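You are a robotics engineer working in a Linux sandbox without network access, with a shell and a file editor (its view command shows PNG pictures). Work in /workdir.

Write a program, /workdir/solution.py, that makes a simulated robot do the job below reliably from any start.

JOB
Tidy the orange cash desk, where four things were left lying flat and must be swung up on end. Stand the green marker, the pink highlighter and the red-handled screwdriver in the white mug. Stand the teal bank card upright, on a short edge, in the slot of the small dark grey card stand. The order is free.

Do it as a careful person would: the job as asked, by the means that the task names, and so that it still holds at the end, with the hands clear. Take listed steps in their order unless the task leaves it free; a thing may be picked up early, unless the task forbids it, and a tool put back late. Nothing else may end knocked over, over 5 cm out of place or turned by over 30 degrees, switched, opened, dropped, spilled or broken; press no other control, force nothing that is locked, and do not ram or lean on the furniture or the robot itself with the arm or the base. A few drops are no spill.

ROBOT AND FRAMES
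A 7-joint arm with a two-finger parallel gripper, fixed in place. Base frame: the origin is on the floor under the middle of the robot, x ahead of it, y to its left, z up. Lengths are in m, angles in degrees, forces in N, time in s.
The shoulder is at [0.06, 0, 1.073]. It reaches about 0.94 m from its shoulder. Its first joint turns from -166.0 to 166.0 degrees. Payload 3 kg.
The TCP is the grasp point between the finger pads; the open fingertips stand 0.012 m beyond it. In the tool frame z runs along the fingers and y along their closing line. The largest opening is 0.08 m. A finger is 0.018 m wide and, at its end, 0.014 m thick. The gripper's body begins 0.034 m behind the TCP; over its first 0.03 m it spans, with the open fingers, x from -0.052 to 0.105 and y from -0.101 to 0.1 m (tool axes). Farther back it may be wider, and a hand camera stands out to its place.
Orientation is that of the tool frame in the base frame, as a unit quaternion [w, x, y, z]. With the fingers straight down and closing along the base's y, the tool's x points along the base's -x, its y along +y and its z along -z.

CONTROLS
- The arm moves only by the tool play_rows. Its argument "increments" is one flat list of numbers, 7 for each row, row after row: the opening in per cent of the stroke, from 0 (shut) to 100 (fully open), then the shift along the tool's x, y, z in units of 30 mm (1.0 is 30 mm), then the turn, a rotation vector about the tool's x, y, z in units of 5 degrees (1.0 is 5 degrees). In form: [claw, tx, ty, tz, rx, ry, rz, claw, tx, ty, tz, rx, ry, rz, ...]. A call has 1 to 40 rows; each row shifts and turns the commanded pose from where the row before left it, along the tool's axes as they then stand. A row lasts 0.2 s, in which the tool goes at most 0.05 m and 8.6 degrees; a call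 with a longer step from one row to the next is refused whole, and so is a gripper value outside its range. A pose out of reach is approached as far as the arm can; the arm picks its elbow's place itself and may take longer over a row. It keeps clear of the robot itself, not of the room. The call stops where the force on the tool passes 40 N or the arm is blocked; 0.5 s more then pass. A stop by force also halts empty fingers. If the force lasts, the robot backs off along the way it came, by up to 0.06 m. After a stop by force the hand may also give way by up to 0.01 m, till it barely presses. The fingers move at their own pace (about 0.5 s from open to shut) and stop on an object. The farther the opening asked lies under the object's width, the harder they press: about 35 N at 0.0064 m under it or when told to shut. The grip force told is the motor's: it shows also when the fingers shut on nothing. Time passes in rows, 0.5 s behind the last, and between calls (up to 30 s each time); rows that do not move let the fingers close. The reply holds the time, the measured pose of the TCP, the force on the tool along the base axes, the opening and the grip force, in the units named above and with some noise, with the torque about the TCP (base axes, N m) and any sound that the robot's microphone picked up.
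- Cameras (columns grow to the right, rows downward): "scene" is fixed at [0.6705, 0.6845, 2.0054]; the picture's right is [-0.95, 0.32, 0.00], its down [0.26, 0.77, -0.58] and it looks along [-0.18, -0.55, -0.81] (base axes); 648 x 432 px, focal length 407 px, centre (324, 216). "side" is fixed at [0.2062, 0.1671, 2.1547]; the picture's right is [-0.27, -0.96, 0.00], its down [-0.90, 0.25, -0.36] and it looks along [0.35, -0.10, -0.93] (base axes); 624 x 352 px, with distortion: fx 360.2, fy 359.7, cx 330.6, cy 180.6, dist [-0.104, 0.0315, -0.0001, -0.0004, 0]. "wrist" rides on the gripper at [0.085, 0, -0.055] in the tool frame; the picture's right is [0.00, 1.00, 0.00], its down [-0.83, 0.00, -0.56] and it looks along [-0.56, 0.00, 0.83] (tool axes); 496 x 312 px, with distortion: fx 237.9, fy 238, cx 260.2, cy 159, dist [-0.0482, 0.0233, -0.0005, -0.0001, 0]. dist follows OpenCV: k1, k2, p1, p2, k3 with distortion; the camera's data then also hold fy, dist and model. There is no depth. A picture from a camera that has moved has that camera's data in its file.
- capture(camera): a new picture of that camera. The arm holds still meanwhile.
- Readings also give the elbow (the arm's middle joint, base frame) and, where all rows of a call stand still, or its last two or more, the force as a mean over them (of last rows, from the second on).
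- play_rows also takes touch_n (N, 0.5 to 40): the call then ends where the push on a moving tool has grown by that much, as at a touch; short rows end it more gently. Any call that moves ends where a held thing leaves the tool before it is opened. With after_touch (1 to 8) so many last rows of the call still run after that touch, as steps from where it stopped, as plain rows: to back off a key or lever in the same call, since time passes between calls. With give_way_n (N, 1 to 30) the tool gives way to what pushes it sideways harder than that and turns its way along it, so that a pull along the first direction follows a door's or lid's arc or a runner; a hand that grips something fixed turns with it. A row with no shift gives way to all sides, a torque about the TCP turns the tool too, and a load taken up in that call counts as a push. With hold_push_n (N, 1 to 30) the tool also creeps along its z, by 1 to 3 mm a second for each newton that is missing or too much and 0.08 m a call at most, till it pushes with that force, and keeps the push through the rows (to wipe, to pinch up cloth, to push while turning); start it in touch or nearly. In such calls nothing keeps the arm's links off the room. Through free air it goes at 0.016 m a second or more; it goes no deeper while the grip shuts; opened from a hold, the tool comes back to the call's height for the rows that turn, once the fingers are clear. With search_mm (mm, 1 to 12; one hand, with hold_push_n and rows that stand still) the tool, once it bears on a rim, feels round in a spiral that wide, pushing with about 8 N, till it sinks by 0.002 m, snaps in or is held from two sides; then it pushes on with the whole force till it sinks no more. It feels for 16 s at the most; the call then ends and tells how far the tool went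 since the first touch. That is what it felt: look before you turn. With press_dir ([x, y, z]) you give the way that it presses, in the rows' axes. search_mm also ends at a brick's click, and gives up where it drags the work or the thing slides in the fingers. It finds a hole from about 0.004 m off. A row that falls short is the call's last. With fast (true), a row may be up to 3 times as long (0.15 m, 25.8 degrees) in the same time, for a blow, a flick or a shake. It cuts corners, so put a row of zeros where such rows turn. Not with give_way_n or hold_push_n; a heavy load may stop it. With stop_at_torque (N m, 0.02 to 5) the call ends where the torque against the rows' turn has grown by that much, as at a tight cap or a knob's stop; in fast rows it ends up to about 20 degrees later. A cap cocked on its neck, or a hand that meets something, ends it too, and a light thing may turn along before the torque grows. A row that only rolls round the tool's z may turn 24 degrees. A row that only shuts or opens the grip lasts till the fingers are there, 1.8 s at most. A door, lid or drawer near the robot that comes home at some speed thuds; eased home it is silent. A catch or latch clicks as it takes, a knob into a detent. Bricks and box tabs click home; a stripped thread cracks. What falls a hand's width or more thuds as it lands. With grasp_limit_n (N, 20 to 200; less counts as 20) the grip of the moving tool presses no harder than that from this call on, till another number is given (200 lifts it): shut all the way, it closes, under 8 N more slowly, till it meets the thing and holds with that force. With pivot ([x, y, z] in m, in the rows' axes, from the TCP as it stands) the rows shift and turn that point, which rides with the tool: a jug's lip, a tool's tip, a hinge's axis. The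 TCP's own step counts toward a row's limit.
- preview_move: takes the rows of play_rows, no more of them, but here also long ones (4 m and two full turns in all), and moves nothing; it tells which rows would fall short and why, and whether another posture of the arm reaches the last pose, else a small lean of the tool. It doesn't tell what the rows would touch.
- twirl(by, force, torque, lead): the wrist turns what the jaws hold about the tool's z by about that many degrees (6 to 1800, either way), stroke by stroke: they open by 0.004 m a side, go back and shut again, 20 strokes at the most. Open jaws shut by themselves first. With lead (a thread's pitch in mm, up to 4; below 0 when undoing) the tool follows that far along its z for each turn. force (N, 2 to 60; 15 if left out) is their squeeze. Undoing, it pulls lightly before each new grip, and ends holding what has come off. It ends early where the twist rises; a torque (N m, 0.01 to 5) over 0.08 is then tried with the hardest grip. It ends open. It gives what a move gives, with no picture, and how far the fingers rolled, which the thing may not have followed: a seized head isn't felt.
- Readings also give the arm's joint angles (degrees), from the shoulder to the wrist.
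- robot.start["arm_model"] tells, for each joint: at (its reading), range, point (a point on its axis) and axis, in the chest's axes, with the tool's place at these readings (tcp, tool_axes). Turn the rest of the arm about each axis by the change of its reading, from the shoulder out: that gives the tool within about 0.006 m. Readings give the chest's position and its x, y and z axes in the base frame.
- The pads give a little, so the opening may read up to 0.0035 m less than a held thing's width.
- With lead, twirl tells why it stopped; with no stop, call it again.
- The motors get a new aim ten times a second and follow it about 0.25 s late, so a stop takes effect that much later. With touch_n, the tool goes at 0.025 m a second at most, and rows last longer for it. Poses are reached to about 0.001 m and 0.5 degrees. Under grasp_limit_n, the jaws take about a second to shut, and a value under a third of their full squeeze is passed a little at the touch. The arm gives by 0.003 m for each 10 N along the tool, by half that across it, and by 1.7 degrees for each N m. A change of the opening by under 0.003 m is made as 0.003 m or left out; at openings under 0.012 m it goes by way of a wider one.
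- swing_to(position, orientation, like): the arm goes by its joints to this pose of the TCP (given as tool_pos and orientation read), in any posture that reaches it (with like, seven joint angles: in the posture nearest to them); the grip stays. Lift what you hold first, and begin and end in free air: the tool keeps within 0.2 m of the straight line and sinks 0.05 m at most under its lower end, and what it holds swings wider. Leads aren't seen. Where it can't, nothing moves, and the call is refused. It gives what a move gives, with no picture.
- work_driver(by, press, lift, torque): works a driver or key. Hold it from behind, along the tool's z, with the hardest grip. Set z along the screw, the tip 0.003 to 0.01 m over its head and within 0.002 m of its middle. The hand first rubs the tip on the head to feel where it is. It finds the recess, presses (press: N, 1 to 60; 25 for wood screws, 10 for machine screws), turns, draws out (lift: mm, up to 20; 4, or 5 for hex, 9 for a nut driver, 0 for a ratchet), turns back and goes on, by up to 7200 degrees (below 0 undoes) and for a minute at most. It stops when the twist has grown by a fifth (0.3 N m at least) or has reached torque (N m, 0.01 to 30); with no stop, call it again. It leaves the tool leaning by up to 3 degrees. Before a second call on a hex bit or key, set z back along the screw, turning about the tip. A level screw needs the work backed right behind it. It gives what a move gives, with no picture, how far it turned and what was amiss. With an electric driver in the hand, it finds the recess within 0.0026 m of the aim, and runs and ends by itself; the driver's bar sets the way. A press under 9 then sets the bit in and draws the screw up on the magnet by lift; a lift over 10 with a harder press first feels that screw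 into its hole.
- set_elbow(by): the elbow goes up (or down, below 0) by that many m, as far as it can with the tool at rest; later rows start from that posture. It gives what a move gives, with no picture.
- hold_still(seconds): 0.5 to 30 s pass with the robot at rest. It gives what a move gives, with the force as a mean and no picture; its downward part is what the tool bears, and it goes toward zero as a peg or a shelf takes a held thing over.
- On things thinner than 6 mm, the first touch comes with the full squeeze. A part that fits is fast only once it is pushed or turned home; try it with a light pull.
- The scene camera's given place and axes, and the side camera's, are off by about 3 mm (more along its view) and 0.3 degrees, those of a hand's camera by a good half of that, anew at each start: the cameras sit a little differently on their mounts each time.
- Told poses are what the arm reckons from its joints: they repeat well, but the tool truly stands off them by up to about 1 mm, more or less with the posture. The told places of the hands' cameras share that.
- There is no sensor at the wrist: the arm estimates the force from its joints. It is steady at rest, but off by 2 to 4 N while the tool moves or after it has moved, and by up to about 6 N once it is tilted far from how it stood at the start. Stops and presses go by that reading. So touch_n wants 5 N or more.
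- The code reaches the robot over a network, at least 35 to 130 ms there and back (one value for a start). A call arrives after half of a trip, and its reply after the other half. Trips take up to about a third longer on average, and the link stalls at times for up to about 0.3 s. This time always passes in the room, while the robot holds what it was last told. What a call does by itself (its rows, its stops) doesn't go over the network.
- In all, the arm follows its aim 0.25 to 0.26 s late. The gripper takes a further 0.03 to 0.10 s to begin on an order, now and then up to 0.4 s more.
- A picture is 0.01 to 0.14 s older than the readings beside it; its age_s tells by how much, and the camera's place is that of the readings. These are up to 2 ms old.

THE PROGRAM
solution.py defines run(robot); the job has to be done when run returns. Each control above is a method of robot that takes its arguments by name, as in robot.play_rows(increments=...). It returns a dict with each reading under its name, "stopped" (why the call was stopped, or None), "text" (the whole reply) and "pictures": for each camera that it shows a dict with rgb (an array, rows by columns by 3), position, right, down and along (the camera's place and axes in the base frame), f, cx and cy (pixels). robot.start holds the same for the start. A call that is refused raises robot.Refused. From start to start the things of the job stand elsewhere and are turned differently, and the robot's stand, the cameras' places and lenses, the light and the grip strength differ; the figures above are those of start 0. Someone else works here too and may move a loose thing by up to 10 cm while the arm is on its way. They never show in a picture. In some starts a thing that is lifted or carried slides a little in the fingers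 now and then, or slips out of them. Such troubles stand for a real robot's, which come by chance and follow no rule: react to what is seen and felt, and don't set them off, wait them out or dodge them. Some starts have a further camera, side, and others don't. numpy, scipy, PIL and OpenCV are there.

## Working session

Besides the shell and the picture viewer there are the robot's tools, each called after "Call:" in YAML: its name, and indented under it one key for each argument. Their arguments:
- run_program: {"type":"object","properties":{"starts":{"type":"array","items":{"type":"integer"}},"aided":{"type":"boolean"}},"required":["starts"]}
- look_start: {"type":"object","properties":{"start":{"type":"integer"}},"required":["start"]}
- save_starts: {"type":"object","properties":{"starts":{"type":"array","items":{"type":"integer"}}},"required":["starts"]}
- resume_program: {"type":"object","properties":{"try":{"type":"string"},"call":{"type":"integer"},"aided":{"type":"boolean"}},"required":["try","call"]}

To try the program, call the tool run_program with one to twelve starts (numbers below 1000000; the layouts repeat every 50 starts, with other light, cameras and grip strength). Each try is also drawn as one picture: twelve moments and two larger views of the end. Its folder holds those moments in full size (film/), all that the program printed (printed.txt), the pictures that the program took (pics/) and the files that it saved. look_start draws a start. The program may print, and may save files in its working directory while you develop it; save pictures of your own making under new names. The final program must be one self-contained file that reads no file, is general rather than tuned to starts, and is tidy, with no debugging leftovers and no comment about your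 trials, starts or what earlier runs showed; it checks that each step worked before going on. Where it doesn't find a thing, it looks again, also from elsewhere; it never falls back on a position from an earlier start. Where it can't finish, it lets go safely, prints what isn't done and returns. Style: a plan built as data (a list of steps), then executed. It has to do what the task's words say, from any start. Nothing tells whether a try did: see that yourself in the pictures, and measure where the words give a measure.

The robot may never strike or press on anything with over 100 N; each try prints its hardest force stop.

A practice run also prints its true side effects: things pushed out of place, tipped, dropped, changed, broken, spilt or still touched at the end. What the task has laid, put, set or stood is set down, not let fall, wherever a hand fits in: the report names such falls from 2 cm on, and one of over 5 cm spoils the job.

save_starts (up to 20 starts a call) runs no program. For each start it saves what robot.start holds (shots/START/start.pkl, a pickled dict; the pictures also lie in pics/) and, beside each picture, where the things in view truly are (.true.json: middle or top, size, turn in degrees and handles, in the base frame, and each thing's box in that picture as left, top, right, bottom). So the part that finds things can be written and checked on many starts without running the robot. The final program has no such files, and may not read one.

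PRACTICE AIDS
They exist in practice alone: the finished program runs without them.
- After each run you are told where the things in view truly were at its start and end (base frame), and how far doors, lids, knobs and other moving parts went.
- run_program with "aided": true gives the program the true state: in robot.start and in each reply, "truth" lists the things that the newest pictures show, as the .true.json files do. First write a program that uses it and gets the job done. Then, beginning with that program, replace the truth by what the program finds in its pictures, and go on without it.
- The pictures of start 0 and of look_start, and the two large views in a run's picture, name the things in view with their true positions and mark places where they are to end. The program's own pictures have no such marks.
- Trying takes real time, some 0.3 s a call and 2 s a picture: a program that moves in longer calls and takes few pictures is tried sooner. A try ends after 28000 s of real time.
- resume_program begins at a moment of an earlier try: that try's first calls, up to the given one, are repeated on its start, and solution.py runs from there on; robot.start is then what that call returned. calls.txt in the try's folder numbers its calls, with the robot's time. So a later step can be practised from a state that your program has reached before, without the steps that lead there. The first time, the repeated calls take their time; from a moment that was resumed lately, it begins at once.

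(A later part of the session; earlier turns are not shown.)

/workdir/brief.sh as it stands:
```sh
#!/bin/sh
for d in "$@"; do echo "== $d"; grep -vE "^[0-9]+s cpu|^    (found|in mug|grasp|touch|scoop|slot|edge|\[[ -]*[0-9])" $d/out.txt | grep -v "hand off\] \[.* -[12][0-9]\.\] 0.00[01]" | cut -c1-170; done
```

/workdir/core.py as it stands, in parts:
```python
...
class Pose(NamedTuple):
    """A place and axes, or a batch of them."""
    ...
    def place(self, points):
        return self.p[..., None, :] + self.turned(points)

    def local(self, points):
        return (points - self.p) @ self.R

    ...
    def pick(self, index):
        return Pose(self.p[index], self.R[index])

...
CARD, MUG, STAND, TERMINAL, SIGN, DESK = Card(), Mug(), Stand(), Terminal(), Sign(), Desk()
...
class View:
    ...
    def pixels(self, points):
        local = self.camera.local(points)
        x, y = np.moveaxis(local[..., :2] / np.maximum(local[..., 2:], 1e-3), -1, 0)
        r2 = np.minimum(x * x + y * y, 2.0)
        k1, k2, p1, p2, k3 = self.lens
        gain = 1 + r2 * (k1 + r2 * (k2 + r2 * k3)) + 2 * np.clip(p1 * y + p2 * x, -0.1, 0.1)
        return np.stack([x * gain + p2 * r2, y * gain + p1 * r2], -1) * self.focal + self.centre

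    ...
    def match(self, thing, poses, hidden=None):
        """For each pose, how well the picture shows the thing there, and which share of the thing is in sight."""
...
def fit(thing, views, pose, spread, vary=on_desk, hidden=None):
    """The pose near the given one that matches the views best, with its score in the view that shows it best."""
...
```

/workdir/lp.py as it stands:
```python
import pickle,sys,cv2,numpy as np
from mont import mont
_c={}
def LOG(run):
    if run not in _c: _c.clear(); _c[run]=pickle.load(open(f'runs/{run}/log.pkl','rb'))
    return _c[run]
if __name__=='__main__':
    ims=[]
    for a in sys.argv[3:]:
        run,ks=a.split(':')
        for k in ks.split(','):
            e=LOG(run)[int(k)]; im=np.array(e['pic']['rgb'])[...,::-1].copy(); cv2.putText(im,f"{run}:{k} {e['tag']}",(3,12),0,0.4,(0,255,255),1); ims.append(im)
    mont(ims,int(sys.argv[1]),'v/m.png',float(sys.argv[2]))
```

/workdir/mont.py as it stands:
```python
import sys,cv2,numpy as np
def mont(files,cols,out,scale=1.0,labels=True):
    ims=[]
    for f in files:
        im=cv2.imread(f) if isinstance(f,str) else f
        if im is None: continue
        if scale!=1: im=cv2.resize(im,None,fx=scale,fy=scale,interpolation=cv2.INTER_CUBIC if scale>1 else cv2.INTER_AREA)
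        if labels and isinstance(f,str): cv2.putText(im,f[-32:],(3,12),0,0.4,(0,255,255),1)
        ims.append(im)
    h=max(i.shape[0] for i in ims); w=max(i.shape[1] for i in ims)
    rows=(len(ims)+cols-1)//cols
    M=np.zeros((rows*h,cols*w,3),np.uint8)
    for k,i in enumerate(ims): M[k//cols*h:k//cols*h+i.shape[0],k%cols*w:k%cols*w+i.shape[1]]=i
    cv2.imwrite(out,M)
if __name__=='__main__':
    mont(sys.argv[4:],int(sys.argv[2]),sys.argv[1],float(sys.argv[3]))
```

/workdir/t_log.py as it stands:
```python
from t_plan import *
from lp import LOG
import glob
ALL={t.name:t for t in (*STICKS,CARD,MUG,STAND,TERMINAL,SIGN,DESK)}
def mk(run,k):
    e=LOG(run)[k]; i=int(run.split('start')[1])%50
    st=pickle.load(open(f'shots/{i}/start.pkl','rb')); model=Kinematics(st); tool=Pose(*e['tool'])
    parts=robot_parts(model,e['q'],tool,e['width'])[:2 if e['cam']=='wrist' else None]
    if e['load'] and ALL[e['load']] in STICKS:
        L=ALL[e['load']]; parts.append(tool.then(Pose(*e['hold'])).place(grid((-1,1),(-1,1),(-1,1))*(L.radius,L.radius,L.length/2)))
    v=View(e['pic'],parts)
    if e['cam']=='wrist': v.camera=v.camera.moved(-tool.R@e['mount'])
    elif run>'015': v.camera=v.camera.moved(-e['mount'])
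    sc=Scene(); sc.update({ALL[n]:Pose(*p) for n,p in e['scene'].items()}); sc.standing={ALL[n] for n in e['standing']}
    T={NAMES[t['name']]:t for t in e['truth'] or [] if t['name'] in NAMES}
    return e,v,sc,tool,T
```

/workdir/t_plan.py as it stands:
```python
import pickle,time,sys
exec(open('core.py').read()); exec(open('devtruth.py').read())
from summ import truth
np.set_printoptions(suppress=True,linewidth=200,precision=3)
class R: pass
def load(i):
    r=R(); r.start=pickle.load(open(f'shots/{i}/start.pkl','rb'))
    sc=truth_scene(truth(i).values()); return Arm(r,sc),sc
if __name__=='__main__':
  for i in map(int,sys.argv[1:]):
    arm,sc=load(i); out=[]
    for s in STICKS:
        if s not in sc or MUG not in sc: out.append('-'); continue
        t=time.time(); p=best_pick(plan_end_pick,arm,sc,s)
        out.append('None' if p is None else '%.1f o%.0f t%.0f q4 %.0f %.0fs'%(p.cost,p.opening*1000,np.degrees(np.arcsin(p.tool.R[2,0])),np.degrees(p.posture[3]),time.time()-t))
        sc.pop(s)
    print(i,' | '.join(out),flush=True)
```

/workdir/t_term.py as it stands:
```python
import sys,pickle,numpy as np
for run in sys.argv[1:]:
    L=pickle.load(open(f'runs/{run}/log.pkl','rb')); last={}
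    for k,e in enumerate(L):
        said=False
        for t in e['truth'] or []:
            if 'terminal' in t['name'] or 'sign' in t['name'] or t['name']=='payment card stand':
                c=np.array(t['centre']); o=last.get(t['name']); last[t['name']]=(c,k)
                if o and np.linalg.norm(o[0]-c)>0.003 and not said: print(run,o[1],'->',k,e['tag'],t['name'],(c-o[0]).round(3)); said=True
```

Call:
run_program:
  starts: [30,31,32,33,34,35,36,37]
  aided: true

```text
start 30: the program ran to its end; ended at 412 s after 235 calls; force stops 0; side effects: none; picture: runs/032_start30/film.png
truly, at the start (base frame, m): marker pen middle [0.684, 0.349, 1.119], turned 89.0 degrees; mug middle [0.795, 0.335, 1.157], turned -140.0 degrees; highlighter middle [0.717, 0.191, 1.118], turned -179.0 degrees; cross screwdriver middle [0.659, 0.145, 1.117], turned -90.0 degrees; bank card middle [0.487, 0.385, 1.11], turned -90.0 degrees; payment card stand first well top [0.55, -0.105, 1.122], turned -90.0 degrees; card terminal enter key middle [0.497, 0.019, 1.153], slid to -0.0 (shut 0.0, open 0.003); card terminal zero key middle [0.497, 0.045, 1.153], slid to -0.0 (shut 0.0, open 0.003); card terminal nine key middle [0.523, 0.019, 1.153], slid to -0.0 (shut 0.0, open 0.003); card terminal eight key middle [0.523, 0.045, 1.153], slid to -0.0 (shut 0.0, open 0.003); card terminal clear key middle [0.497, 0.071, 1.153], slid to -0.0 (shut 0.0, open 0.003); card terminal six key middle [0.549, 0.019, 1.153], slid to -0.0 (shut 0.0, open 0.003); card terminal seven key middle [0.523, 0.071, 1.153], slid to -0.0 (shut 0.0, open 0.003); card terminal five key middle [0.549, 0.045, 1.153], slid to -0.0 (shut 0.0, open 0.003); card terminal three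 key middle [0.575, 0.019, 1.153], slid to -0.0 (shut 0.0, open 0.003); card terminal four key middle [0.549, 0.071, 1.153], slid to -0.0 (shut 0.0, open 0.003)
truly, at the end (base frame, m): marker pen middle [0.808, 0.325, 1.185], turned 95.0 degrees; mug middle [0.795, 0.335, 1.157], turned -140.0 degrees; highlighter middle [0.808, 0.369, 1.178], turned 96.0 degrees; cross screwdriver middle [0.802, 0.347, 1.176], turned 77.0 degrees; bank card middle [0.552, -0.107, 1.165], turned 90.0 degrees; payment card stand first well top [0.55, -0.108, 1.122], turned -90.0 degrees; card terminal one key middle [0.575, 0.071, 1.153], slid to -0.0 (shut 0.0, open 0.003); card terminal four key middle [0.549, 0.071, 1.153], slid to -0.0 (shut 0.0, open 0.003); card terminal seven key middle [0.523, 0.071, 1.153], slid to -0.0 (shut 0.0, open 0.003); card terminal two key middle [0.575, 0.045, 1.153], slid to -0.0 (shut 0.0, open 0.003); card terminal five key middle [0.549, 0.045, 1.153], slid to -0.0 (shut 0.0, open 0.003); card terminal clear key middle [0.497, 0.071, 1.153], slid to -0.0 (shut 0.0, open 0.003); card terminal middle [0.58, 0.045, 1.141], turned -90.0 degrees; card terminal eight key middle [0.523, 0.045, 1.153], slid to -0.0 (shut 0.0, open 0.003); card terminal three key middle [0.575, 0.019, 1.153], slid to -0.0 (shut 0.0, open 0.003); card terminal zero key middle [0.497, 0.045, 1.153], slid to -0.0 (shut 0.0, open 0.003)
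truly, parts that move: card terminal enter key slides from 0 (shut) to 3 (open) mm: -0 at the start, -0 to -0 on the way, -0 at the end; card terminal zero key slides from 0 (shut) to 3 (open) mm: -0 at the start, -0 to -0 on the way, -0 at the end; card terminal nine key slides from 0 (shut) to 3 (open) mm: -0 at the start, -0 to -0 on the way, -0 at the end; card terminal eight key slides from 0 (shut) to 3 (open) mm: -0 at the start, -0 to -0 on the way, -0 at the end; card terminal clear key slides from 0 (shut) to 3 (open) mm: -0 at the start, -0 to -0 on the way, -0 at the end; card terminal six key slides from 0 (shut) to 3 (open) mm: -0 at the start, -0 to -0 on the way, -0 at the end; card terminal seven key slides from 0 (shut) to 3 (open) mm: -0 at the start, -0 to -0 on the way, -0 at the end; card terminal five key slides from 0 (shut) to 3 (open) mm: -0 at the start, -0 to -0 on the way, -0 at the end

start 31: the program ran to its end; ended at 402 s after 219 calls; force stops 0; side effects: none; picture: runs/032_start31/film.png
truly, at the start (base frame, m): marker pen middle [0.482, 0.226, 1.119], turned 75.0 degrees; mug middle [0.722, 0.312, 1.157], turned -125.0 degrees; highlighter middle [0.628, 0.17, 1.118], turned -155.0 degrees; cross screwdriver middle [0.609, 0.095, 1.117], turned -90.0 degrees; bank card middle [0.437, 0.335, 1.11], turned -90.0 degrees; payment card stand first well top [0.5, -0.155, 1.122], turned -90.0 degrees; card terminal enter key middle [0.447, -0.031, 1.153], slid to -0.0 (shut 0.0, open 0.003); card terminal nine key middle [0.473, -0.031, 1.153], slid to -0.0 (shut 0.0, open 0.003); card terminal zero key middle [0.447, -0.005, 1.153], slid to -0.0 (shut 0.0, open 0.003); card terminal six key middle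 [0.499, -0.031, 1.153], slid to -0.0 (shut 0.0, open 0.003); card terminal eight key middle [0.473, -0.005, 1.153], slid to -0.0 (shut 0.0, open 0.003); card terminal clear key middle [0.447, 0.021, 1.153], slid to -0.0 (shut 0.0, open 0.003); card terminal five key middle [0.499, -0.005, 1.153], slid to -0.0 (shut 0.0, open 0.003); card terminal three key middle [0.525, -0.031, 1.153], slid to -0.0 (shut 0.0, open 0.003); payment card stand middle [0.5, -0.155, 1.131], turned -90.0 degrees; card terminal seven key middle [0.473, 0.021, 1.153], slid to -0.0 (shut 0.0, open 0.003)
truly, at the end (base frame, m): marker pen middle [0.74, 0.306, 1.184], turned -90.0 degrees; mug middle [0.722, 0.312, 1.157], turned -125.0 degrees; highlighter middle [0.733, 0.349, 1.178], turned 84.0 degrees; cross screwdriver middle [0.71, 0.315, 1.187], turned 93.0 degrees; bank card middle [0.499, -0.157, 1.165], turned 91.0 degrees; payment card stand first well top [0.5, -0.158, 1.122], turned -90.0 degrees; card terminal one key middle [0.525, 0.021, 1.153], slid to -0.0 (shut 0.0, open 0.003); card terminal four key middle [0.499, 0.021, 1.153], slid to -0.0 (shut 0.0, open 0.003)
truly, parts that move: card terminal enter key slides from 0 (shut) to 3 (open) mm: -0 at the start, -0 to -0 on the way, -0 at the end; card terminal nine key slides from 0 (shut) to 3 (open) mm: -0 at the start, -0 to -0 on the way, -0 at the end; card terminal zero key slides from 0 (shut) to 3 (open) mm: -0 at the start, -0 to -0 on the way, -0 at the end; card terminal six key slides from 0 (shut) to 3 (open) mm: -0 at the start, -0 to -0 on the way, -0 at the end; card terminal eight key slides from 0 (shut) to 3 (open) mm: -0 at the start, -0 to -0 on the way, -0 at the end; card terminal clear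 key slides from 0 (shut) to 3 (open) mm: -0 at the start, -0 to -0 on the way, -0 at the end; card terminal five key slides from 0 (shut) to 3 (open) mm: -0 at the start, -0 to -0 on the way, -0 at the end; card terminal three key slides from 0 (shut) to 3 (open) mm: -0 at the start, -0 to -0 on the way, -0 at the end

start 32: the program ran to its end; ended at 431 s after 233 calls; force stops 0; side effects: none; picture: runs/032_start32/film.png
truly, at the start (base frame, m): marker pen middle [0.644, 0.242, 1.119], turned -154.0 degrees; mug middle [0.658, 0.562, 1.157], turned 99.0 degrees; highlighter middle [0.569, 0.366, 1.118], turned -91.0 degrees; cross screwdriver middle [0.609, 0.145, 1.117], turned -90.0 degrees; bank card middle [0.437, 0.385, 1.11], turned -90.0 degrees; payment card stand first well top [0.5, -0.105, 1.122], turned -90.0 degrees; card terminal clear key middle [0.447, 0.071, 1.153], slid to -0.0 (shut 0.0, open 0.003); card terminal zero key middle [0.447, 0.045, 1.153], slid to -0.0 (shut 0.0, open 0.003); card terminal enter key middle [0.447, 0.019, 1.153], slid to -0.0 (shut 0.0, open 0.003); card terminal seven key middle [0.473, 0.071, 1.153], slid to -0.0 (shut 0.0, open 0.003); card terminal eight key middle [0.473, 0.045, 1.153], slid to -0.0 (shut 0.0, open 0.003); card terminal nine key middle [0.473, 0.019, 1.153], slid to -0.0 (shut 0.0, open 0.003); card terminal four key middle [0.499, 0.071, 1.153], slid to -0.0 (shut 0.0, open 0.003); card terminal five key middle [0.499, 0.045, 1.153], slid to -0.0 (shut 0.0, open 0.003); card terminal six key middle [0.499, 0.019, 1.153], slid to -0.0 (shut 0.0, open 0.003); card terminal one key middle [0.525, 0.071, 1.153], slid to -0.0 (shut 0.0, open 0.003)
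truly, at the end (base frame, m): marker pen middle [0.681, 0.535, 1.185], turned 157.0 degrees; mug middle [0.658, 0.562, 1.157], turned 99.0 degrees; highlighter middle [0.657, 0.566, 1.178], turned -79.0 degrees; cross screwdriver middle [0.636, 0.541, 1.188], turned 161.0 degrees; bank card middle [0.498, -0.106, 1.165], turned 90.0 degrees; payment card stand first well top [0.5, -0.107, 1.122], turned -90.0 degrees; card terminal one key middle [0.525, 0.071, 1.153], slid to -0.0 (shut 0.0, open 0.003); card terminal four key middle [0.499, 0.071, 1.153], slid to -0.0 (shut 0.0, open 0.003)
truly, parts that move: card terminal clear key slides from 0 (shut) to 3 (open) mm: -0 at the start, -0 to -0 on the way, -0 at the end; card terminal zero key slides from 0 (shut) to 3 (open) mm: -0 at the start, -0 to -0 on the way, -0 at the end; card terminal enter key slides from 0 (shut) to 3 (open) mm: -0 at the start, -0 to -0 on the way, -0 at the end; card terminal seven key slides from 0 (shut) to 3 (open) mm: -0 at the start, -0 to -0 on the way, -0 at the end; card terminal eight key slides from 0 (shut) to 3 (open) mm: -0 at the start, -0 to -0 on the way, -0 at the end; card terminal nine key slides from 0 (shut) to 3 (open) mm: -0 at the start, -0 to -0 on the way, -0 at the end; card terminal four key slides from 0 (shut) to 3 (open) mm: -0 at the start, -0 to -0 on the way, -0 at the end; card terminal five key slides from 0 (shut) to 3 (open) mm: -0 at the start, -0 to -0 on the way, -0 at the end

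start 33: the program ran to its end; ended at 565 s after 318 calls; force stops 0; side effects: none; picture: runs/032_start33/film.png
truly, at the start (base frame, m): marker pen middle [0.595, 0.34, 1.119], turned -89.0 degrees; mug middle [0.783, 0.54, 1.157], turned 69.0 degrees; highlighter middle [0.696, 0.408, 1.118], turned -94.0 degrees; cross screwdriver middle [0.659, 0.145, 1.117], turned -90.0 degrees; bank card middle [0.487, 0.385, 1.11], turned -90.0 degrees; payment card stand first well top [0.55, -0.105, 1.122], turned -90.0 degrees; card terminal enter key middle [0.497, 0.019, 1.153], slid to -0.0 (shut 0.0, open 0.003); card terminal zero key middle [0.497, 0.045, 1.153], slid to -0.0 (shut 0.0, open 0.003); card terminal clear key middle [0.497, 0.071, 1.153], slid to -0.0 (shut 0.0, open 0.003); card terminal nine key middle [0.523, 0.019, 1.153], slid to -0.0 (shut 0.0, open 0.003); card terminal eight key middle [0.523, 0.045, 1.153], slid to -0.0 (shut 0.0, open 0.003); card terminal seven key middle [0.523, 0.071, 1.153], slid to -0.0 (shut 0.0, open 0.003); card terminal six key middle [0.549, 0.019, 1.153], slid to -0.0 (shut 0.0, open 0.003); card terminal five key middle [0.549, 0.045, 1.153], slid to -0.0 (shut 0.0, open 0.003); card terminal four key middle [0.549, 0.071, 1.153], slid to -0.0 (shut 0.0, open 0.003); card terminal three key middle [0.575, 0.019, 1.153], slid to -0.0 (shut 0.0, open 0.003)
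truly, at the end (base frame, m): marker pen middle [0.774, 0.544, 1.185], turned 72.0 degrees; mug middle [0.783, 0.54, 1.157], turned 69.0 degrees; highlighter middle [0.78, 0.502, 1.178], turned -117.0 degrees; cross screwdriver middle [0.769, 0.52, 1.176], turned 48.0 degrees; bank card middle [0.551, -0.106, 1.165], turned 91.0 degrees; payment card stand first well top [0.55, -0.107, 1.122], turned -90.0 degrees
truly, parts that move: card terminal enter key slides from 0 (shut) to 3 (open) mm: -0 at the start, -0 to -0 on the way, -0 at the end; card terminal zero key slides from 0 (shut) to 3 (open) mm: -0 at the start, -0 to -0 on the way, -0 at the end; card terminal clear key slides from 0 (shut) to 3 (open) mm: -0 at the start, -0 to -0 on the way, -0 at the end; card terminal nine key slides from 0 (shut) to 3 (open) mm: -0 at the start, -0 to -0 on the way, -0 at the end; card terminal eight key slides from 0 (shut) to 3 (open) mm: -0 at the start, -0 to -0 on the way, -0 at the end; card terminal seven key slides from 0 (shut) to 3 (open) mm: -0 at the start, -0 to -0 on the way, -0 at the end; card terminal six key slides from 0 (shut) to 3 (open) mm: -0 at the start, -0 to -0 on the way, -0 at the end; card terminal five key slides from 0 (shut) to 3 (open) mm: -0 at the start, -0 to -0 on the way, -0 at the end

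start 34: the program ran to its end; ended at 429 s after 240 calls; force stops 0; side effects: none; picture: runs/032_start34/film.png
truly, at the start (base frame, m): marker pen middle [0.593, 0.455, 1.119], turned 121.0 degrees; mug middle [0.833, 0.314, 1.157], turned -61.0 degrees; highlighter middle [0.5, 0.288, 1.118], turned 152.0 degrees; cross screwdriver middle [0.659, 0.145, 1.117], turned -90.0 degrees; bank card middle [0.487, 0.385, 1.11], turned -90.0 degrees; payment card stand first well top [0.55, -0.105, 1.122], turned -90.0 degrees
truly, at the end (base frame, m): marker pen middle [0.837, 0.309, 1.185], turned -64.0 degrees; mug middle [0.833, 0.314, 1.157], turned -61.0 degrees; highlighter middle [0.828, 0.351, 1.178], turned 97.0 degrees; cross screwdriver middle [0.817, 0.328, 1.176], turned 111.0 degrees; bank card middle [0.551, -0.106, 1.165], turned 90.0 degrees; payment card stand first well top [0.55, -0.107, 1.122], turned -90.0 degrees; card terminal one key middle [0.575, 0.071, 1.153], slid to -0.0 (shut 0.0, open 0.003); card terminal four key middle [0.549, 0.071, 1.153], slid to -0.0 (shut 0.0, open 0.003); card terminal two key middle [0.575, 0.045, 1.153], slid to -0.0 (shut 0.0, open 0.003); card terminal seven key middle [0.523, 0.071, 1.153], slid to -0.0 (shut 0.0, open 0.003); card terminal middle [0.58, 0.045, 1.141], turned -90.0 degrees; card terminal five key middle [0.549, 0.045, 1.153], slid to -0.0 (shut 0.0, open 0.003); card terminal clear key middle [0.497, 0.071, 1.153], slid to -0.0 (shut 0.0, open 0.003); card terminal eight key middle [0.523, 0.045, 1.153], slid to -0.0 (shut 0.0, open 0.003); card terminal three key middle [0.575, 0.019, 1.153], slid to -0.0 (shut 0.0, open 0.003); card terminal six key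 middle [0.549, 0.019, 1.153], slid to -0.0 (shut 0.0, open 0.003)
truly, parts that move: card terminal four key slides from 0 (shut) to 3 (open) mm: -0 at the start, -0 to -0 on the way, -0 at the end; card terminal seven key slides from 0 (shut) to 3 (open) mm: -0 at the start, -0 to -0 on the way, -0 at the end; card terminal one key slides from 0 (shut) to 3 (open) mm: -0 at the start, -0 to -0 on the way, -0 at the end; card terminal clear key slides from 0 (shut) to 3 (open) mm: -0 at the start, -0 to -0 on the way, -0 at the end; card terminal five key slides from 0 (shut) to 3 (open) mm: -0 at the start, -0 to -0 on the way, -0 at the end; card terminal eight key slides from 0 (shut) to 3 (open) mm: -0 at the start, -0 to -0 on the way, -0 at the end; card terminal two key slides from 0 (shut) to 3 (open) mm: -0 at the start, -0 to -0 on the way, -0 at the end; card terminal zero key slides from 0 (shut) to 3 (open) mm: -0 at the start, -0 to -0 on the way, -0 at the end

start 35: the program ran to its end; ended at 469 s after 267 calls; force stops 0; side effects: none; picture: runs/032_start35/film.png
truly, at the start (base frame, m): marker pen middle [0.467, 0.249, 1.119], turned -141.0 degrees; mug middle [0.658, 0.48, 1.157], turned -176.0 degrees; highlighter middle [0.732, 0.17, 1.118], turned -173.0 degrees; cross screwdriver middle [0.609, 0.095, 1.117], turned -90.0 degrees; bank card middle [0.437, 0.335, 1.11], turned -90.0 degrees; payment card stand first well top [0.5, -0.155, 1.122], turned -90.0 degrees; card terminal clear key middle [0.447, 0.021, 1.153], slid to -0.0 (shut 0.0, open 0.003); card terminal seven key middle [0.473, 0.021, 1.153], slid to -0.0 (shut 0.0, open 0.003); card terminal zero key middle [0.447, -0.005, 1.153],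 slid to -0.0 (shut 0.0, open 0.003); card terminal four key middle [0.499, 0.021, 1.153], slid to -0.0 (shut 0.0, open 0.003); card terminal eight key middle [0.473, -0.005, 1.153], slid to -0.0 (shut 0.0, open 0.003); card terminal enter key middle [0.447, -0.031, 1.153], slid to -0.0 (shut 0.0, open 0.003); card terminal one key middle [0.525, 0.021, 1.153], slid to -0.0 (shut 0.0, open 0.003); card terminal five key middle [0.499, -0.005, 1.153], slid to -0.0 (shut 0.0, open 0.003); card terminal nine key middle [0.473, -0.031, 1.153], slid to -0.0 (shut 0.0, open 0.003); card terminal two key middle [0.525, -0.005, 1.153], slid to -0.0 (shut 0.0, open 0.003)
truly, at the end (base frame, m): marker pen middle [0.66, 0.499, 1.184], turned -39.0 degrees; mug middle [0.658, 0.48, 1.157], turned -176.0 degrees; highlighter middle [0.695, 0.469, 1.178], turned -33.0 degrees; cross screwdriver middle [0.673, 0.474, 1.176], turned 148.0 degrees; bank card middle [0.501, -0.154, 1.165], turned 90.0 degrees; payment card stand first well top [0.5, -0.153, 1.122], turned -90.0 degrees; card terminal one key middle [0.525, 0.021, 1.153], slid to -0.0 (shut 0.0, open 0.003); card terminal four key middle [0.499, 0.021, 1.153], slid to -0.0 (shut 0.0, open 0.003)
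truly, parts that move: card terminal clear key slides from 0 (shut) to 3 (open) mm: -0 at the start, -0 to -0 on the way, -0 at the end; card terminal seven key slides from 0 (shut) to 3 (open) mm: -0 at the start, -0 to -0 on the way, -0 at the end; card terminal zero key slides from 0 (shut) to 3 (open) mm: -0 at the start, -0 to -0 on the way, -0 at the end; card terminal four key slides from 0 (shut) to 3 (open) mm: -0 at the start, -0 to -0 on the way, -0 at the end; card terminal eight key slides from 0 (shut) to 3 (open) mm: -0 at the start, -0 to -0 on the way, -0 at the end; card terminal enter key slides from 0 (shut) to 3 (open) mm: -0 at the start, -0 to -0 on the way, -0 at the end; card terminal one key slides from 0 (shut) to 3 (open) mm: -0 at the start, -0 to -0 on the way, -0 at the end; card terminal five key slides from 0 (shut) to 3 (open) mm: -0 at the start, -0 to -0 on the way, -0 at the end

start 36: the program ran to its end; ended at 885 s after 511 calls; force stops 0; side effects: none; picture: runs/032_start36/film.png
truly, at the start (base frame, m): marker pen middle [0.564, -0.127, 1.119], turned -89.0 degrees; mug middle [0.872, -0.33, 1.157], turned 11.0 degrees; highlighter middle [0.704, -0.295, 1.118], turned -12.0 degrees; cross screwdriver middle [0.462, -0.328, 1.117], turned -135.0 degrees; bank card middle [0.511, -0.037, 1.11], turned -135.0 degrees; payment card stand first well top [0.209, -0.428, 1.122], turned -135.0 degrees
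truly, at the end (base frame, m): marker pen middle [0.841, -0.341, 1.18], turned 40.0 degrees; mug middle [0.873, -0.347, 1.157], turned -8.0 degrees; highlighter middle [0.861, -0.33, 1.174], turned -43.0 degrees; cross screwdriver middle [0.851, -0.361, 1.185], turned -31.0 degrees; bank card middle [0.208, -0.427, 1.165], turned 44.0 degrees; payment card stand first well top [0.209, -0.428, 1.122], turned -136.0 degrees
truly, parts that move: card terminal clear key slides from 0 (shut) to 3 (open) mm: -0 at the start, -0 to -0 on the way, -0 at the end; card terminal seven key slides from 0 (shut) to 3 (open) mm: -0 at the start, -0 to -0 on the way, -0 at the end; card terminal four key slides from 0 (shut) to 3 (open) mm: -0 at the start, -0 to -0 on the way, -0 at the end; card terminal one key slides from 0 (shut) to 3 (open) mm: -0 at the start, -0 to -0 on the way, -0 at the end; card terminal zero key slides from 0 (shut) to 3 (open) mm: -0 at the start, -0 to -0 on the way, -0 at the end; card terminal eight key slides from 0 (shut) to 3 (open) mm: -0 at the start, -0 to -0 on the way, -0 at the end; card terminal five key slides from 0 (shut) to 3 (open) mm: -0 at the start, -0 to -0 on the way, -0 at the end; card terminal two key slides from 0 (shut) to 3 (open) mm: -0 at the start, -0 to -0 on the way, -0 at the end

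start 37: the program ran to its end; ended at 648 s after 395 calls; force stops 0; side effects: none; picture: runs/032_start37/film.png
truly, at the start (base frame, m): marker pen middle [0.573, 0.334, 1.119], turned -92.0 degrees; mug middle [0.548, 0.574, 1.157], turned -67.0 degrees; highlighter middle [0.644, 0.38, 1.118], turned 117.0 degrees; cross screwdriver middle [0.559, 0.195, 1.117], turned -90.0 degrees; bank card middle [0.387, 0.435, 1.11], turned -90.0 degrees; payment card stand first well top [0.45, -0.055, 1.122], turned -90.0 degrees; card terminal clear key middle [0.397, 0.121, 1.153], slid to -0.0 (shut 0.0, open 0.003); card terminal seven key middle [0.423, 0.121, 1.153], slid to -0.0 (shut 0.0, open 0.003); card terminal zero key middle [0.397, 0.095, 1.153], slid to -0.0 (shut 0.0, open 0.003); card terminal eight key middle [0.423, 0.095, 1.153], slid to -0.0 (shut 0.0, open 0.003); card terminal four key middle [0.449, 0.121, 1.153], slid to -0.0 (shut 0.0, open 0.003); card terminal enter key middle [0.397, 0.069, 1.153], slid to -0.0 (shut 0.0, open 0.003); card terminal five key middle [0.449, 0.095, 1.153], slid to -0.0 (shut 0.0, open 0.003); card terminal nine key middle [0.423, 0.069, 1.153], slid to -0.0 (shut 0.0, open 0.003); card terminal one key middle [0.475, 0.121, 1.153], slid to -0.0 (shut 0.0, open 0.003); card terminal six key middle [0.449, 0.069, 1.153], slid to -0.0 (shut 0.0, open 0.003)
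truly, at the end (base frame, m): marker pen middle [0.56, 0.58, 1.185], turned 142.0 degrees; mug middle [0.548, 0.574, 1.157], turned -67.0 degrees; highlighter middle [0.539, 0.61, 1.178], turned 17.0 degrees; cross screwdriver middle [0.518, 0.583, 1.187], turned 157.0 degrees; bank card middle [0.45, -0.054, 1.165], turned -90.0 degrees; payment card stand first well top [0.45, -0.053, 1.122], turned -90.0 degrees; card terminal one key middle [0.475, 0.121, 1.153], slid to -0.0 (shut 0.0, open 0.003); card terminal four key middle [0.449, 0.121, 1.153], slid to -0.0 (shut 0.0, open 0.003); card terminal seven key middle [0.423, 0.121, 1.153], slid to -0.0 (shut 0.0, open 0.003)
truly, parts that move: card terminal clear key slides from 0 (shut) to 3 (open) mm: -0 at the start, -0 to -0 on the way, -0 at the end; card terminal seven key slides from 0 (shut) to 3 (open) mm: -0 at the start, -0 to -0 on the way, -0 at the end; card terminal zero key slides from 0 (shut) to 3 (open) mm: -0 at the start, -0 to -0 on the way, -0 at the end; card terminal eight key slides from 0 (shut) to 3 (open) mm: -0 at the start, -0 to -0 on the way, -0 at the end; card terminal four key slides from 0 (shut) to 3 (open) mm: -0 at the start, -0 to -0 on the way, -0 at the end; card terminal enter key slides from 0 (shut) to 3 (open) mm: -0 at the start, -0 to -0 on the way, -0 at the end; card terminal five key slides from 0 (shut) to 3 (open) mm: -0 at the start, -0 to -0 on the way, -0 at the end; card terminal nine key slides from 0 (shut) to 3 (open) mm: -0 at the start, -0 to -0 on the way, -0 at the end
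```

```bash
cd /workdir && ./brief.sh runs/032_start* | grep -v "^END" | cut -c1-150; python3 t_term.py $(ls runs | grep ^032_)
```

```text
== runs/032_start30
    [truly moved] green marker [0.684, 0.349, 1.119] [0.703, 0.284, 1.119] pick_up green 30
green marker, pick_up: the green marker was moved
    [in hand off] [4. 1. 1.] 0.0156 pic 44
    [in hand off] [4. 1. 1.] 0.0156 pic 45
    [in hand off] [ 4.  1. 24.] 0.0122 pic 58
    [in hand off] [ 4.  1. 24.] 0.0122 pic 59
    [in hand off] [ 3.  0. 23.] 0.0122 pic 60
    [in hand off] [ 3.  0. 23.] 0.0122 pic 61
    [in hand off] [-0.  0. -5.] 0.001 pic 75
    [in hand off] [-0.  0. -5.] 0.001 pic 76
All four things stand where they should.
== runs/032_start31
    [other posture] [3.8, 1.9, 30.9, 70.5, 18.9, 78.8, -188.3] [  26.    2.    7.   71.   20.   79. -189.]
    [in hand off] [ 0. -0. -5.] 0.0009 pic 68
    [in hand off] [ 0. -0. -5.] 0.0009 pic 69
All four things stand where they should.
== runs/032_start32
teal bank card, slide_over_edge: the teal bank card was moved
    [in hand off] [-1.  0. -5.] 0.001 pic 74
    [in hand off] [-1.  0. -5.] 0.001 pic 75
All four things stand where they should.
== runs/032_start33
    [truly moved] pink highlighter [0.696, 0.408, 1.118] [0.771, 0.404, 1.118] pick_up pink 16
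pink highlighter, pick_up: the pink highlighter is no longer where it was
pink highlighter, pick_up: found no way to get at the pink highlighter
    [truly moved] pink highlighter [0.771, 0.404, 1.118] [0.731, 0.391, 1.118] push pink 29
    [in hand off] [2. 0. 4.] 0.016 pic 36
    [in hand off] [2. 0. 4.] 0.016 pic 37
    [in hand off] [1. 1. 5.] 0.016 pic 38
    [in hand off] [1. 1. 5.] 0.016 pic 39
    [refused] swing_to [39.8, 14.3, -5.6, 79.0, -0.1, 40.7, -105.9] [47.2, 34.7, -4.0, 43.3, -24.8, 69.5, -120.5]
    [truly moved] red-handled screwdriver [0.659, 0.145, 1.117] [0.59, 0.235, 1.117] set_down  66
    [stop] play_rows stopped in row 5: the held thing left the tool; the commanded pose is now the measured one [0.5346, 0.2142, 1.161] [0.3, 0.6, 1.1
red-handled screwdriver, pick_up: the hand could not back out (stopped in row 5: the held thing left the tool; the commanded pose is now the measured 
    [refused] swing_to [32.0, 2.5, -6.7, 93.2, 8.1, 50.7, -179.0] [35.2, 27.0, -9.5, 51.4, 22.3, 63.5, -186.9]
   NOT in mug red [1.107, 1.127]
   NOT in mug red [1.111, 1.241]
All four things stand where they should.
== runs/032_start34
    [truly moved] pink highlighter [0.5, 0.288, 1.118] [0.522, 0.222, 1.119] pick_up pink 14
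    [truly moved] pink highlighter [0.522, 0.222, 1.119] [0.527, 0.213, 1.119] pick_up pink 15
pink highlighter, pick_up: the pink highlighter was moved
All four things stand where they should.
== runs/032_start35
teal bank card, slide_over_edge: cannot see the desk's edge
   NOT in mug green [1.116, 1.253]
All four things stand where they should.
== runs/032_start36
    [in hand off] [2. 1. 4.] 0.0149 pic 18
    [in hand off] [2. 1. 4.] 0.0149 pic 19
    [truly moved] red-handled screwdriver [0.462, -0.328, 1.117] [0.547, -0.29, 1.117] set_down  50
    [in hand off] [ 3. -1. 11.] 0.0136 pic 56
    [in hand off] [ 3. -1. 11.] 0.0136 pic 57
    [truly moved] white mug [0.872, -0.33, 1.157] [0.873, -0.347, 1.158] stand_in_mug red 58
    [in hand off] [ 4. -1. 12.] 0.0136 pic 58
    [in hand off] [ 4. -1. 12.] 0.0136 pic 59
   NOT in mug red [1.114, 1.256]
red-handled screwdriver, check_mug: the red-handled screwdriver does not stand in the mug
teal bank card, scoop_up: the card stayed on the desk
    [truly moved] teal bank card [0.59, -0.002, 1.185] [0.239, -0.401, 1.249] locate teal 83
teal bank card, slide_over_edge: found no way to slide the card
teal bank card, slide_over_edge: the teal bank card was moved
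   NOT in mug red [1.114, 1.256]
   NOT in mug pink [1.115, 1.233]
   NOT in mug red [1.114, 1.256]
red-handled screwdriver, locate: cannot see the red-handled screwdriver
   NOT in mug pink [1.115, 1.233]
   NOT in mug red [1.114, 1.256]
red-handled screwdriver, locate: cannot see the red-handled screwdriver
   NOT in mug red [1.114, 1.256]
red-handled screwdriver, check_mug: the red-handled screwdriver does not stand in the mug
   NOT in mug red [1.114, 1.256]
red-handled screwdriver, check_mug: the red-handled screwdriver does not stand in the mug
   NOT in mug red [1.114, 1.256]
red-handled screwdriver, locate: cannot see the red-handled screwdriver
   NOT in mug pink [1.115, 1.233]
All four things stand where they should.
== runs/032_start37
    [other posture] [-126.4, -26.3, 75.3, 71.4, 68.7, 106.8, 89.7] [-10.  -0. -10.  74.  35.  89. 101.]
    [stop] play_rows stopped in row 5: the held thing left the tool; the commanded pose is now the measured one [0.6661, 0.3596, 1.2657] [0.9, 0.3, -2
pink highlighter, stand_in_mug: the load did not get there (stopped in row 5: the held thing left the tool; the commanded pose is now the measured one
   NOT in mug pink [1.11, 1.127]
    [truly moved] pink highlighter [0.691, 0.33, 1.119] [0.694, 0.391, 1.119] pick_up pink 26
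pink highlighter, pick_up: the pink highlighter was moved
    [truly moved] pink highlighter [0.694, 0.391, 1.119] [0.434, 0.335, 1.119] set_down  36
    [stop] play_rows stopped in row 4: the held thing left the tool; the commanded pose is now the measured one [0.4034, 0.3454, 1.2514] [-0.4, 0.8, -
pink highlighter, stand_in_mug: the load did not get there (stopped in row 4: the held thing left the tool; the commanded pose is now the measured one
   NOT in mug pink [1.107, 1.13]
    [stop] play_rows stopped in row 4: the held thing left the tool; the commanded pose is now the measured one [0.5213, 0.4458, 1.3249] [0.3, -0.3, -
    [sound] heard: thud 231.7
pink highlighter, stand_in_mug: the load did not get there (stopped in row 4: the held thing left the tool; the commanded pose is now the measured one
   NOT in mug pink [1.106, 1.13]
teal bank card, scoop_up: the card stayed on the desk
    [truly moved] teal bank card [0.413, 0.401, 1.177] [0.478, -0.011, 1.26] locate teal 119
All four things stand where they should.
032_start30 78 -> 79 check_slot teal payment card stand [ 0.    -0.003  0.   ]
032_start31 71 -> 72 check_slot teal payment card stand [ 0.    -0.003  0.   ]
032_start36 87 -> 90 slide_over_edge teal card terminal four key [0.003 0.001 0.   ]
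032_start36 89 -> 93 locate teal card terminal zero key [0.003 0.001 0.   ]
032_start36 82 -> 128 check_slot teal card terminal clear key [0.003 0.001 0.   ]
```

```bash
cd /workdir && grep -B6 -A12 "stayed on the desk" runs/032_start36/out.txt | cut -c1-130; grep -B4 -A6 "stayed on the desk" runs/032_start37/out.txt | cut -c1-130; grep -B3 -A2 "other posture" runs/032_start37/out.txt | cut -c1-130;  grep -B5 -A6 "desk's edge" runs/032_start35/out.txt | cut -c1-130; python3 - <<'EOF'
from t_log import *
for run,ks in (('032_start36',range(77,84)),('032_start37',range(113,120))):
    for k in ks: e=LOG(run)[k]; print(run,k,e['tag'],e['cam'],e['width'],e['load'])
EOF
```

```text
353s cpu125 p71 slide_over_edge teal
    found teal bank card [0.056 0.122 0.   ] err [-2 -1  0]
    scoop [0.014 0.208] [ 0. 42.] -1.0
    found teal bank card [0.014 0.204 0.   ] err [-1 -1  0]
393s cpu138 p77 scoop_up teal
    scoop [0.014 0.204] [-0. 42.] -1.0
teal bank card, scoop_up: the card stayed on the desk
413s cpu139 p81 locate teal
    [truly moved] teal bank card [0.59, -0.002, 1.185] [0.239, -0.401, 1.249] locate teal 83
    found card stand [ 0.12  -0.368  0.   ] err [-2 -1  0]
418s cpu139 p84 slide_over_edge teal
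    found teal bank card [ 0.101 -0.284  0.   ] err [  3   5 -23]
    scoop [ 0.06  -0.458] [90. 42.] 1.0
    touch [ 0.5  0.1 23.7]
    touch [ 0.9  0.3 23.8]
    found teal bank card [ 0.131 -0.286  0.   ] err [  4   2 -23]
teal bank card, slide_over_edge: found no way to slide the card
451s cpu154 p91 locate teal
    found card stand [ 0.119 -0.367  0.   ] err [-1  0  0]
    scoop [0.014 0.083] [-0. 30.] -1.0
    found teal bank card [0.014 0.084 0.   ] err [-2  0  0]
492s cpu156 p113 scoop_up teal
    scoop [0.014 0.084] [ 0. 24.] -1.0
teal bank card, scoop_up: the card stayed on the desk
512s cpu157 p117 locate teal
    [truly moved] teal bank card [0.413, 0.401, 1.177] [0.478, -0.011, 1.26] locate teal 119
    found card stand [ 0.121 -0.371  0.   ] err [0 0 0]
516s cpu158 p120 slide_over_edge teal
    found teal bank card [ 0.239 -0.385  0.   ] err [0 0 0]
    scoop [ 0.26  -0.458] [90. 42.] 1.0
0s cpu0 p0 survey 
    [other posture] [-126.4, -26.3, 75.3, 71.4, 68.7, 106.8, 89.7] [-10.  -0. -10.  74.  35.  89. 101.]
    [ 0.9 -2.2  0. ] [ 2.6 -0.7 -0.3] [-1.5 -1.7  0. ] orange de  card term  white mug err [-2 -1  0] card stan err [-2 -1  0] sig
35s cpu46 p9 locate pink
282s cpu100 p60 slide_over_edge teal
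    found teal bank card [0.058 0.116 0.   ] err [-1  1  0]
    scoop [0.014 0.083] [-0. 36.] -1.0
    found teal bank card [0.015 0.085 0.   ] err [-1  1  0]
    found teal bank card [0.014 0.083 0.   ] err [-1  1  0]
teal bank card, slide_over_edge: cannot see the desk's edge
336s cpu119 p70 locate teal
    found card stand [ 0.123 -0.374  0.   ] err [-1  1  0]
339s cpu120 p73 slide_over_edge teal
    found teal bank card [0.013 0.082 0.   ] err [-3  0  0]
    scoop [0.014 0.108] [-0. 36.] -1.0
    found teal bank card [0.015 0.107 0.   ] err [-2 -1  0]
032_start36 77 scoop_up teal scene 0.0376 None
032_start36 78 scoop_up teal side 0.0376 None
032_start36 79 scoop_up teal scene 0.0003 teal bank card
032_start36 80 scoop_up teal side 0.0003 teal bank card
032_start36 81 locate teal scene 0.0003 None
032_start36 82 locate teal side 0.0003 None
032_start36 83 locate teal wrist 0.0003 None
032_start37 113 scoop_up teal scene 0.0245 None
032_start37 114 scoop_up teal side 0.0245 None
032_start37 115 scoop_up teal scene 0.0003 teal bank card
032_start37 116 scoop_up teal side 0.0003 teal bank card
032_start37 117 locate teal scene 0.0003 None
032_start37 118 locate teal side 0.0003 None
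032_start37 119 locate teal wrist 0.0003 None
```

```bash
cd /workdir && python3 - <<'EOF'
from t_log import *
from mont import mont
ims=[]
for run,k,kk in (('032_start36',79,78),('032_start36',80,78),('032_start37',115,114),('032_start37',116,114)):
    e,v,sc,tool,T=mk(run,k); lying=Pose(*LOG(run)[kk]['scene']['teal bank card'])
    im=np.array(e['pic']['rgb'])[...,::-1].copy(); c=v.pixels(lying.p[None])[0].astype(int)
    im=cv2.resize(im,None,fx=3,fy=3,interpolation=cv2.INTER_CUBIC)
    px=(v.pixels(lying.place(np.array([[-1,0,-1],[-1,0,1],[1,0,1],[1,0,-1]])*(0.027,0,0.043)))+0.5)*3
    cv2.polylines(im,[px.astype(np.int32)],True,(0,0,255),1)
    ims.append(im[max(0,3*c[1]-156):3*c[1]+156,max(0,3*c[0]-150):3*c[0]+150]); print(fit(CARD,[v],lying,(0.005,0.005,0.05)).score, v.match(CARD,lying.pick(None)))
e=LOG('032_start35')[69]; ims.append(np.array(e['pic']['rgb'])[...,::-1].copy())
cv2.imwrite('v/m.png',np.hstack(ims))
EOF
```

```text
0.5520690732927465 (array([0.113], dtype=float32), array([0.85]))
0.0076538655 (array([-0.02], dtype=float32), array([0.413]))
0.6651528676350911 (array([0.156], dtype=float32), array([0.963]))
0.4667302032015217 (array([0.041], dtype=float32), array([0.625]))
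```

View /workdir/v/m.png

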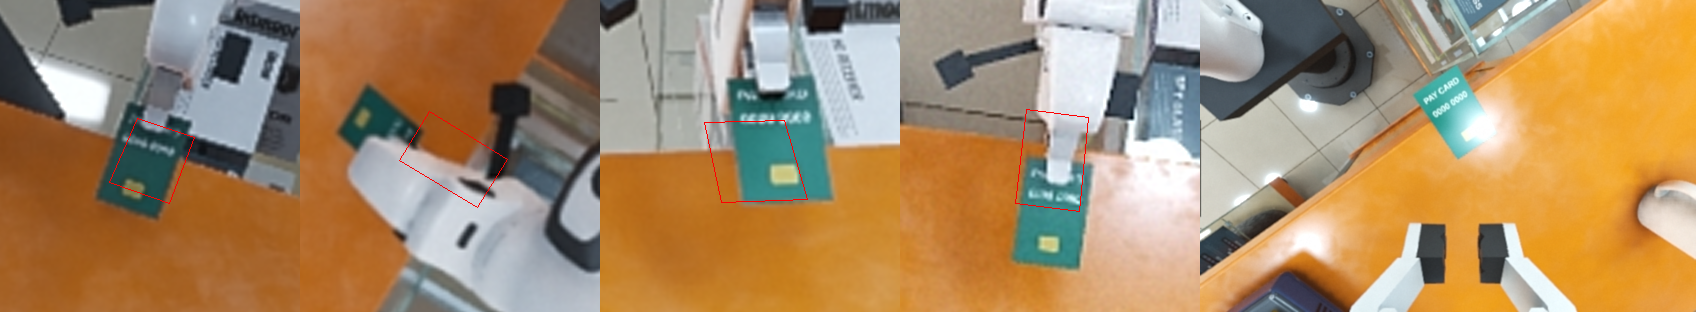

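```bash
cd /workdir && cat > t_over.py <<'EOF'
from t_log import *
import os
out=[]
for run in sorted(os.listdir('runs')):
    if run[:3] not in sys.argv[1:]: continue
    L=LOG(run); i=int(run.split('start')[1])%50; D=load(i)[1][DESK]; prev=''
    for e in L:
        if 'scoop' in e['tag'] and 'scoop' not in prev:
            t=[t for t in e['truth'] or [] if t['name']=='bank card']
            if t:
                c=D.local(np.array(t[0]['centre'])); out.append('%s:%.0f'%(run[9:],43-1000*min(c[0],c[1]+0.472)))
        prev=e['tag']
print(*out)
EOF
python3 t_over.py 015 017 022 025 032; grep -c "other posture" runs/0{15,17,22,25,32}_*/out.txt | grep -v ":0"; python3 - <<'EOF'
from t_log import *
for k in range(9): e=LOG('032_start37')[k]; print(k,e['cam'],np.degrees(e['q']).round(),e['tool'][0])
EOF
head -16 runs/032_start37/calls.txt | tr '\n' ';'; grep -h "other posture" runs/0{15,17,22,25,32}_*/out.txt
```

```text
10:28 11:27 12:27 5:29 6:27 9:28 13:27 14:28 14:27 15:28 16:27 17:28 18:28 19:26 6:28 17:25 20:28 21:27 22:26 23:27 23:28 24:28 25:28 26:26 21:28 22:27 22:27 22:26 27:28 28:28 29:27 30:27 30:26 30:27 30:27 30:27 31:27 32:25 33:28 34:27 35:28 36:29 36:28 37:27 37:28
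runs/015_start10/out.txt:6
runs/015_start11/out.txt:9
runs/015_start12/out.txt:4
runs/015_start5/out.txt:3
runs/015_start6/out.txt:5
runs/015_start9/out.txt:3
runs/017_start18/out.txt:1
runs/025_start28/out.txt:1
runs/032_start31/out.txt:1
runs/032_start37/out.txt:1
0 wrist [ 19. -27.   7.  91.   4. 115.  28.] [0.344 0.178 1.423]
1 wrist [ 19. -27.   7.  91.   4. 115.  28.] [0.344 0.178 1.423]
2 scene [ 19. -27.   7.  91.   4. 115.  28.] [0.344 0.178 1.423]
3 side [ 19. -27.   7.  91.   4. 115.  28.] [0.344 0.178 1.423]
4 wrist [  5. -22.  -8. 102.  45. 101.  75.] [0.459 0.126 1.411]
5 wrist [  3.  -1.  -3.  69.  40.  87. 109.] [0.612 0.13  1.505]
6 wrist [ -1. -22.  -7.  83.  13. 118.  50.] [ 0.411 -0.007  1.451]
7 wrist [-126.  -26.   75.   71.   69.  107.   90.] [ 0.629 -0.082  1.438]
8 wrist [-76. -47.  61.  56.  76. 121.  10.] [0.367 0.494 1.425]
1 0.8 s play_rows;2 0.9 s capture;3 1.1 s capture;4 1.2 s capture;5 1.4 s capture;6 5.6 s swing_to;7 5.7 s capture;8 10.2 s swing_to;9 10.3 s capture;10 15.4 s swing_to;11 16.9 s swing_to;12 17.0 s capture;13 25.8 s swing_to;14 25.9 s capture;15 33.4 s swing_to;16 35.1 s swing_to;    [other posture] [20.6, -0.6, 31.8, 67.6, -32.3, 110.9, -88.5] [ 13.  -1.  39.  68. -32. 110. -88.]
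    [other posture] [-1.5, 6.5, 6.5, 63.6, -17.0, 80.1, -146.1] [  -8.    7.   13.   63.  -18.   80. -146.]
    [other posture] [30.8, -2.5, 7.0, 106.8, 6.7, 67.9, -39.1] [ 41.  -3.  -3. 107.   6.  68. -39.]
    [other posture] [4.0, 30.3, 16.1, 48.9, 25.0, 71.8, -190.7] [   7.   30.   10.   49.   29.   72. -192.]
    [other posture] [27.6, 6.0, 1.0, 88.6, -48.2, 58.3, -37.4] [ 35.   6.  -7.  89. -47.  57. -38.]
    [other posture] [30.4, -1.4, -22.7, 92.3, -26.9, 108.6, -63.7] [ 20.  -1. -13.  92. -27. 109. -64.]
    [other posture] [-16.6, 2.5, 4.1, 63.1, 45.2, 97.0, 102.2] [-10.   2.  -2.  64.  45.  97. 102.]
    [other posture] [24.2, -4.7, -1.5, 93.0, 6.0, 56.5, -5.7] [32. -5. -9. 93.  5. 56. -5.]
    [other posture] [23.3, -2.7, -1.6, 95.4, 3.6, 34.8, -4.9] [31. -3. -9. 96.  3. 35. -4.]
    [other posture] [20.2, -1.4, 33.1, 91.7, -23.0, 79.8, -110.7] [  12.   -2.   41.   92.  -22.   80. -111.]
    [other posture] [6.6, 0.5, 8.2, 83.5, 11.4, 68.9, -119.7] [  16.    0.   -1.   83.   11.   69. -120.]
    [other posture] [8.0, -5.7, 18.8, 93.3, -18.9, 106.8, -54.5] [ 16.  -5.  11.  93. -19. 107. -54.]
    [other posture] [25.0, 3.5, 35.5, 83.1, -19.7, 112.1, -47.8] [ 38.   3.  22.  83. -19. 112. -48.]
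    [other posture] [-11.1, -3.1, -12.7, 87.5, 1.7, 114.4, -5.7] [-20.  -3.  -4.  88.   2. 114.  -6.]
    [other posture] [-7.0, -52.7, -34.4, 130.9, 16.6, 80.4, 29.3] [  2. -58. -38. 131.   9.  78.  37.]
    [other posture] [34.6, 11.9, -34.7, 57.3, -11.5, 89.3, -141.5] [  40.   13.  -41.   58.  -10.   89. -142.]
    [other posture] [15.0, -2.9, 13.9, 103.7, -66.6, 30.2, -111.2] [  28.   -3.    2.  104.  -67.   31. -111.]
    [other posture] [21.0, -5.0, 9.9, 90.9, -14.2, 67.6, -145.9] [  27.   -5.    4.   91.  -15.   68. -145.]
    [other posture] [14.5, -2.3, 0.5, 93.9, 11.8, 82.7, 59.5] [24. -2. -8. 94. 12. 82. 59.]
    [other posture] [-42.1, 7.4, 5.8, 75.7, 10.9, 76.4, -183.8] [ -48.    8.   12.   76.   10.   76. -183.]
    [other posture] [-25.1, 4.3, -32.1, 82.1, -18.0, 114.3, -50.4] [-33.   4. -24.  82. -19. 114. -50.]
    [other posture] [-10.7, 1.7, -30.9, 90.9, -9.9, 78.9, -124.1] [ -19.    2.  -22.   91.  -10.   79. -124.]
    [other posture] [24.4, 5.1, -8.5, 77.6, 8.0, 69.5, -124.8] [  35.    5.  -20.   78.   10.   69. -126.]
    [other posture] [17.8, -1.7, 2.4, 106.3, -3.6, 66.0, 21.5] [  9.  -2.  11. 106.  -3.  66.  21.]
    [other posture] [13.4, -2.8, -1.2, 102.6, 19.6, 47.6, 42.5] [  7.  -3.   5. 102.  20.  48.  42.]
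    [other posture] [8.9, -0.5, -5.4, 101.7, 29.8, 35.6, 47.6] [  2.  -1.   1. 102.  30.  35.  48.]
    [other posture] [13.0, -3.9, -1.5, 98.7, 58.9, 39.3, 78.4] [ 6. -4.  5. 99. 60. 39. 78.]
    [other posture] [81.4, -3.4, 5.3, 76.9, 24.2, 84.8, 82.6] [89. -4. -2. 77. 24. 84. 83.]
    [other posture] [80.3, 26.0, 10.8, 49.1, -24.6, 78.7, -68.4] [ 84.  26.   5.  50. -21.  78. -69.]
    [other posture] [67.6, -3.7, -3.7, 92.7, -6.5, 55.5, -84.8] [ 75.  -4. -10.  93.  -7.  55. -85.]
    [other posture] [35.6, 14.0, -76.8, 65.9, 54.0, 101.7, 91.7] [-16.   5. -11.  68.  38.  94.  97.]
    [other posture] [4.7, 2.4, 30.4, 69.9, 18.5, 79.0, -188.0] [  27.    2.    7.   70.   20.   79. -189.]
    [other posture] [3.8, 1.9, 30.9, 70.5, 18.9, 78.8, -188.3] [  26.    2.    7.   71.   20.   79. -189.]
    [other posture] [-126.4, -26.3, 75.3, 71.4, 68.7, 106.8, 89.7] [-10.  -0. -10.  74.  35.  89. 101.]
```

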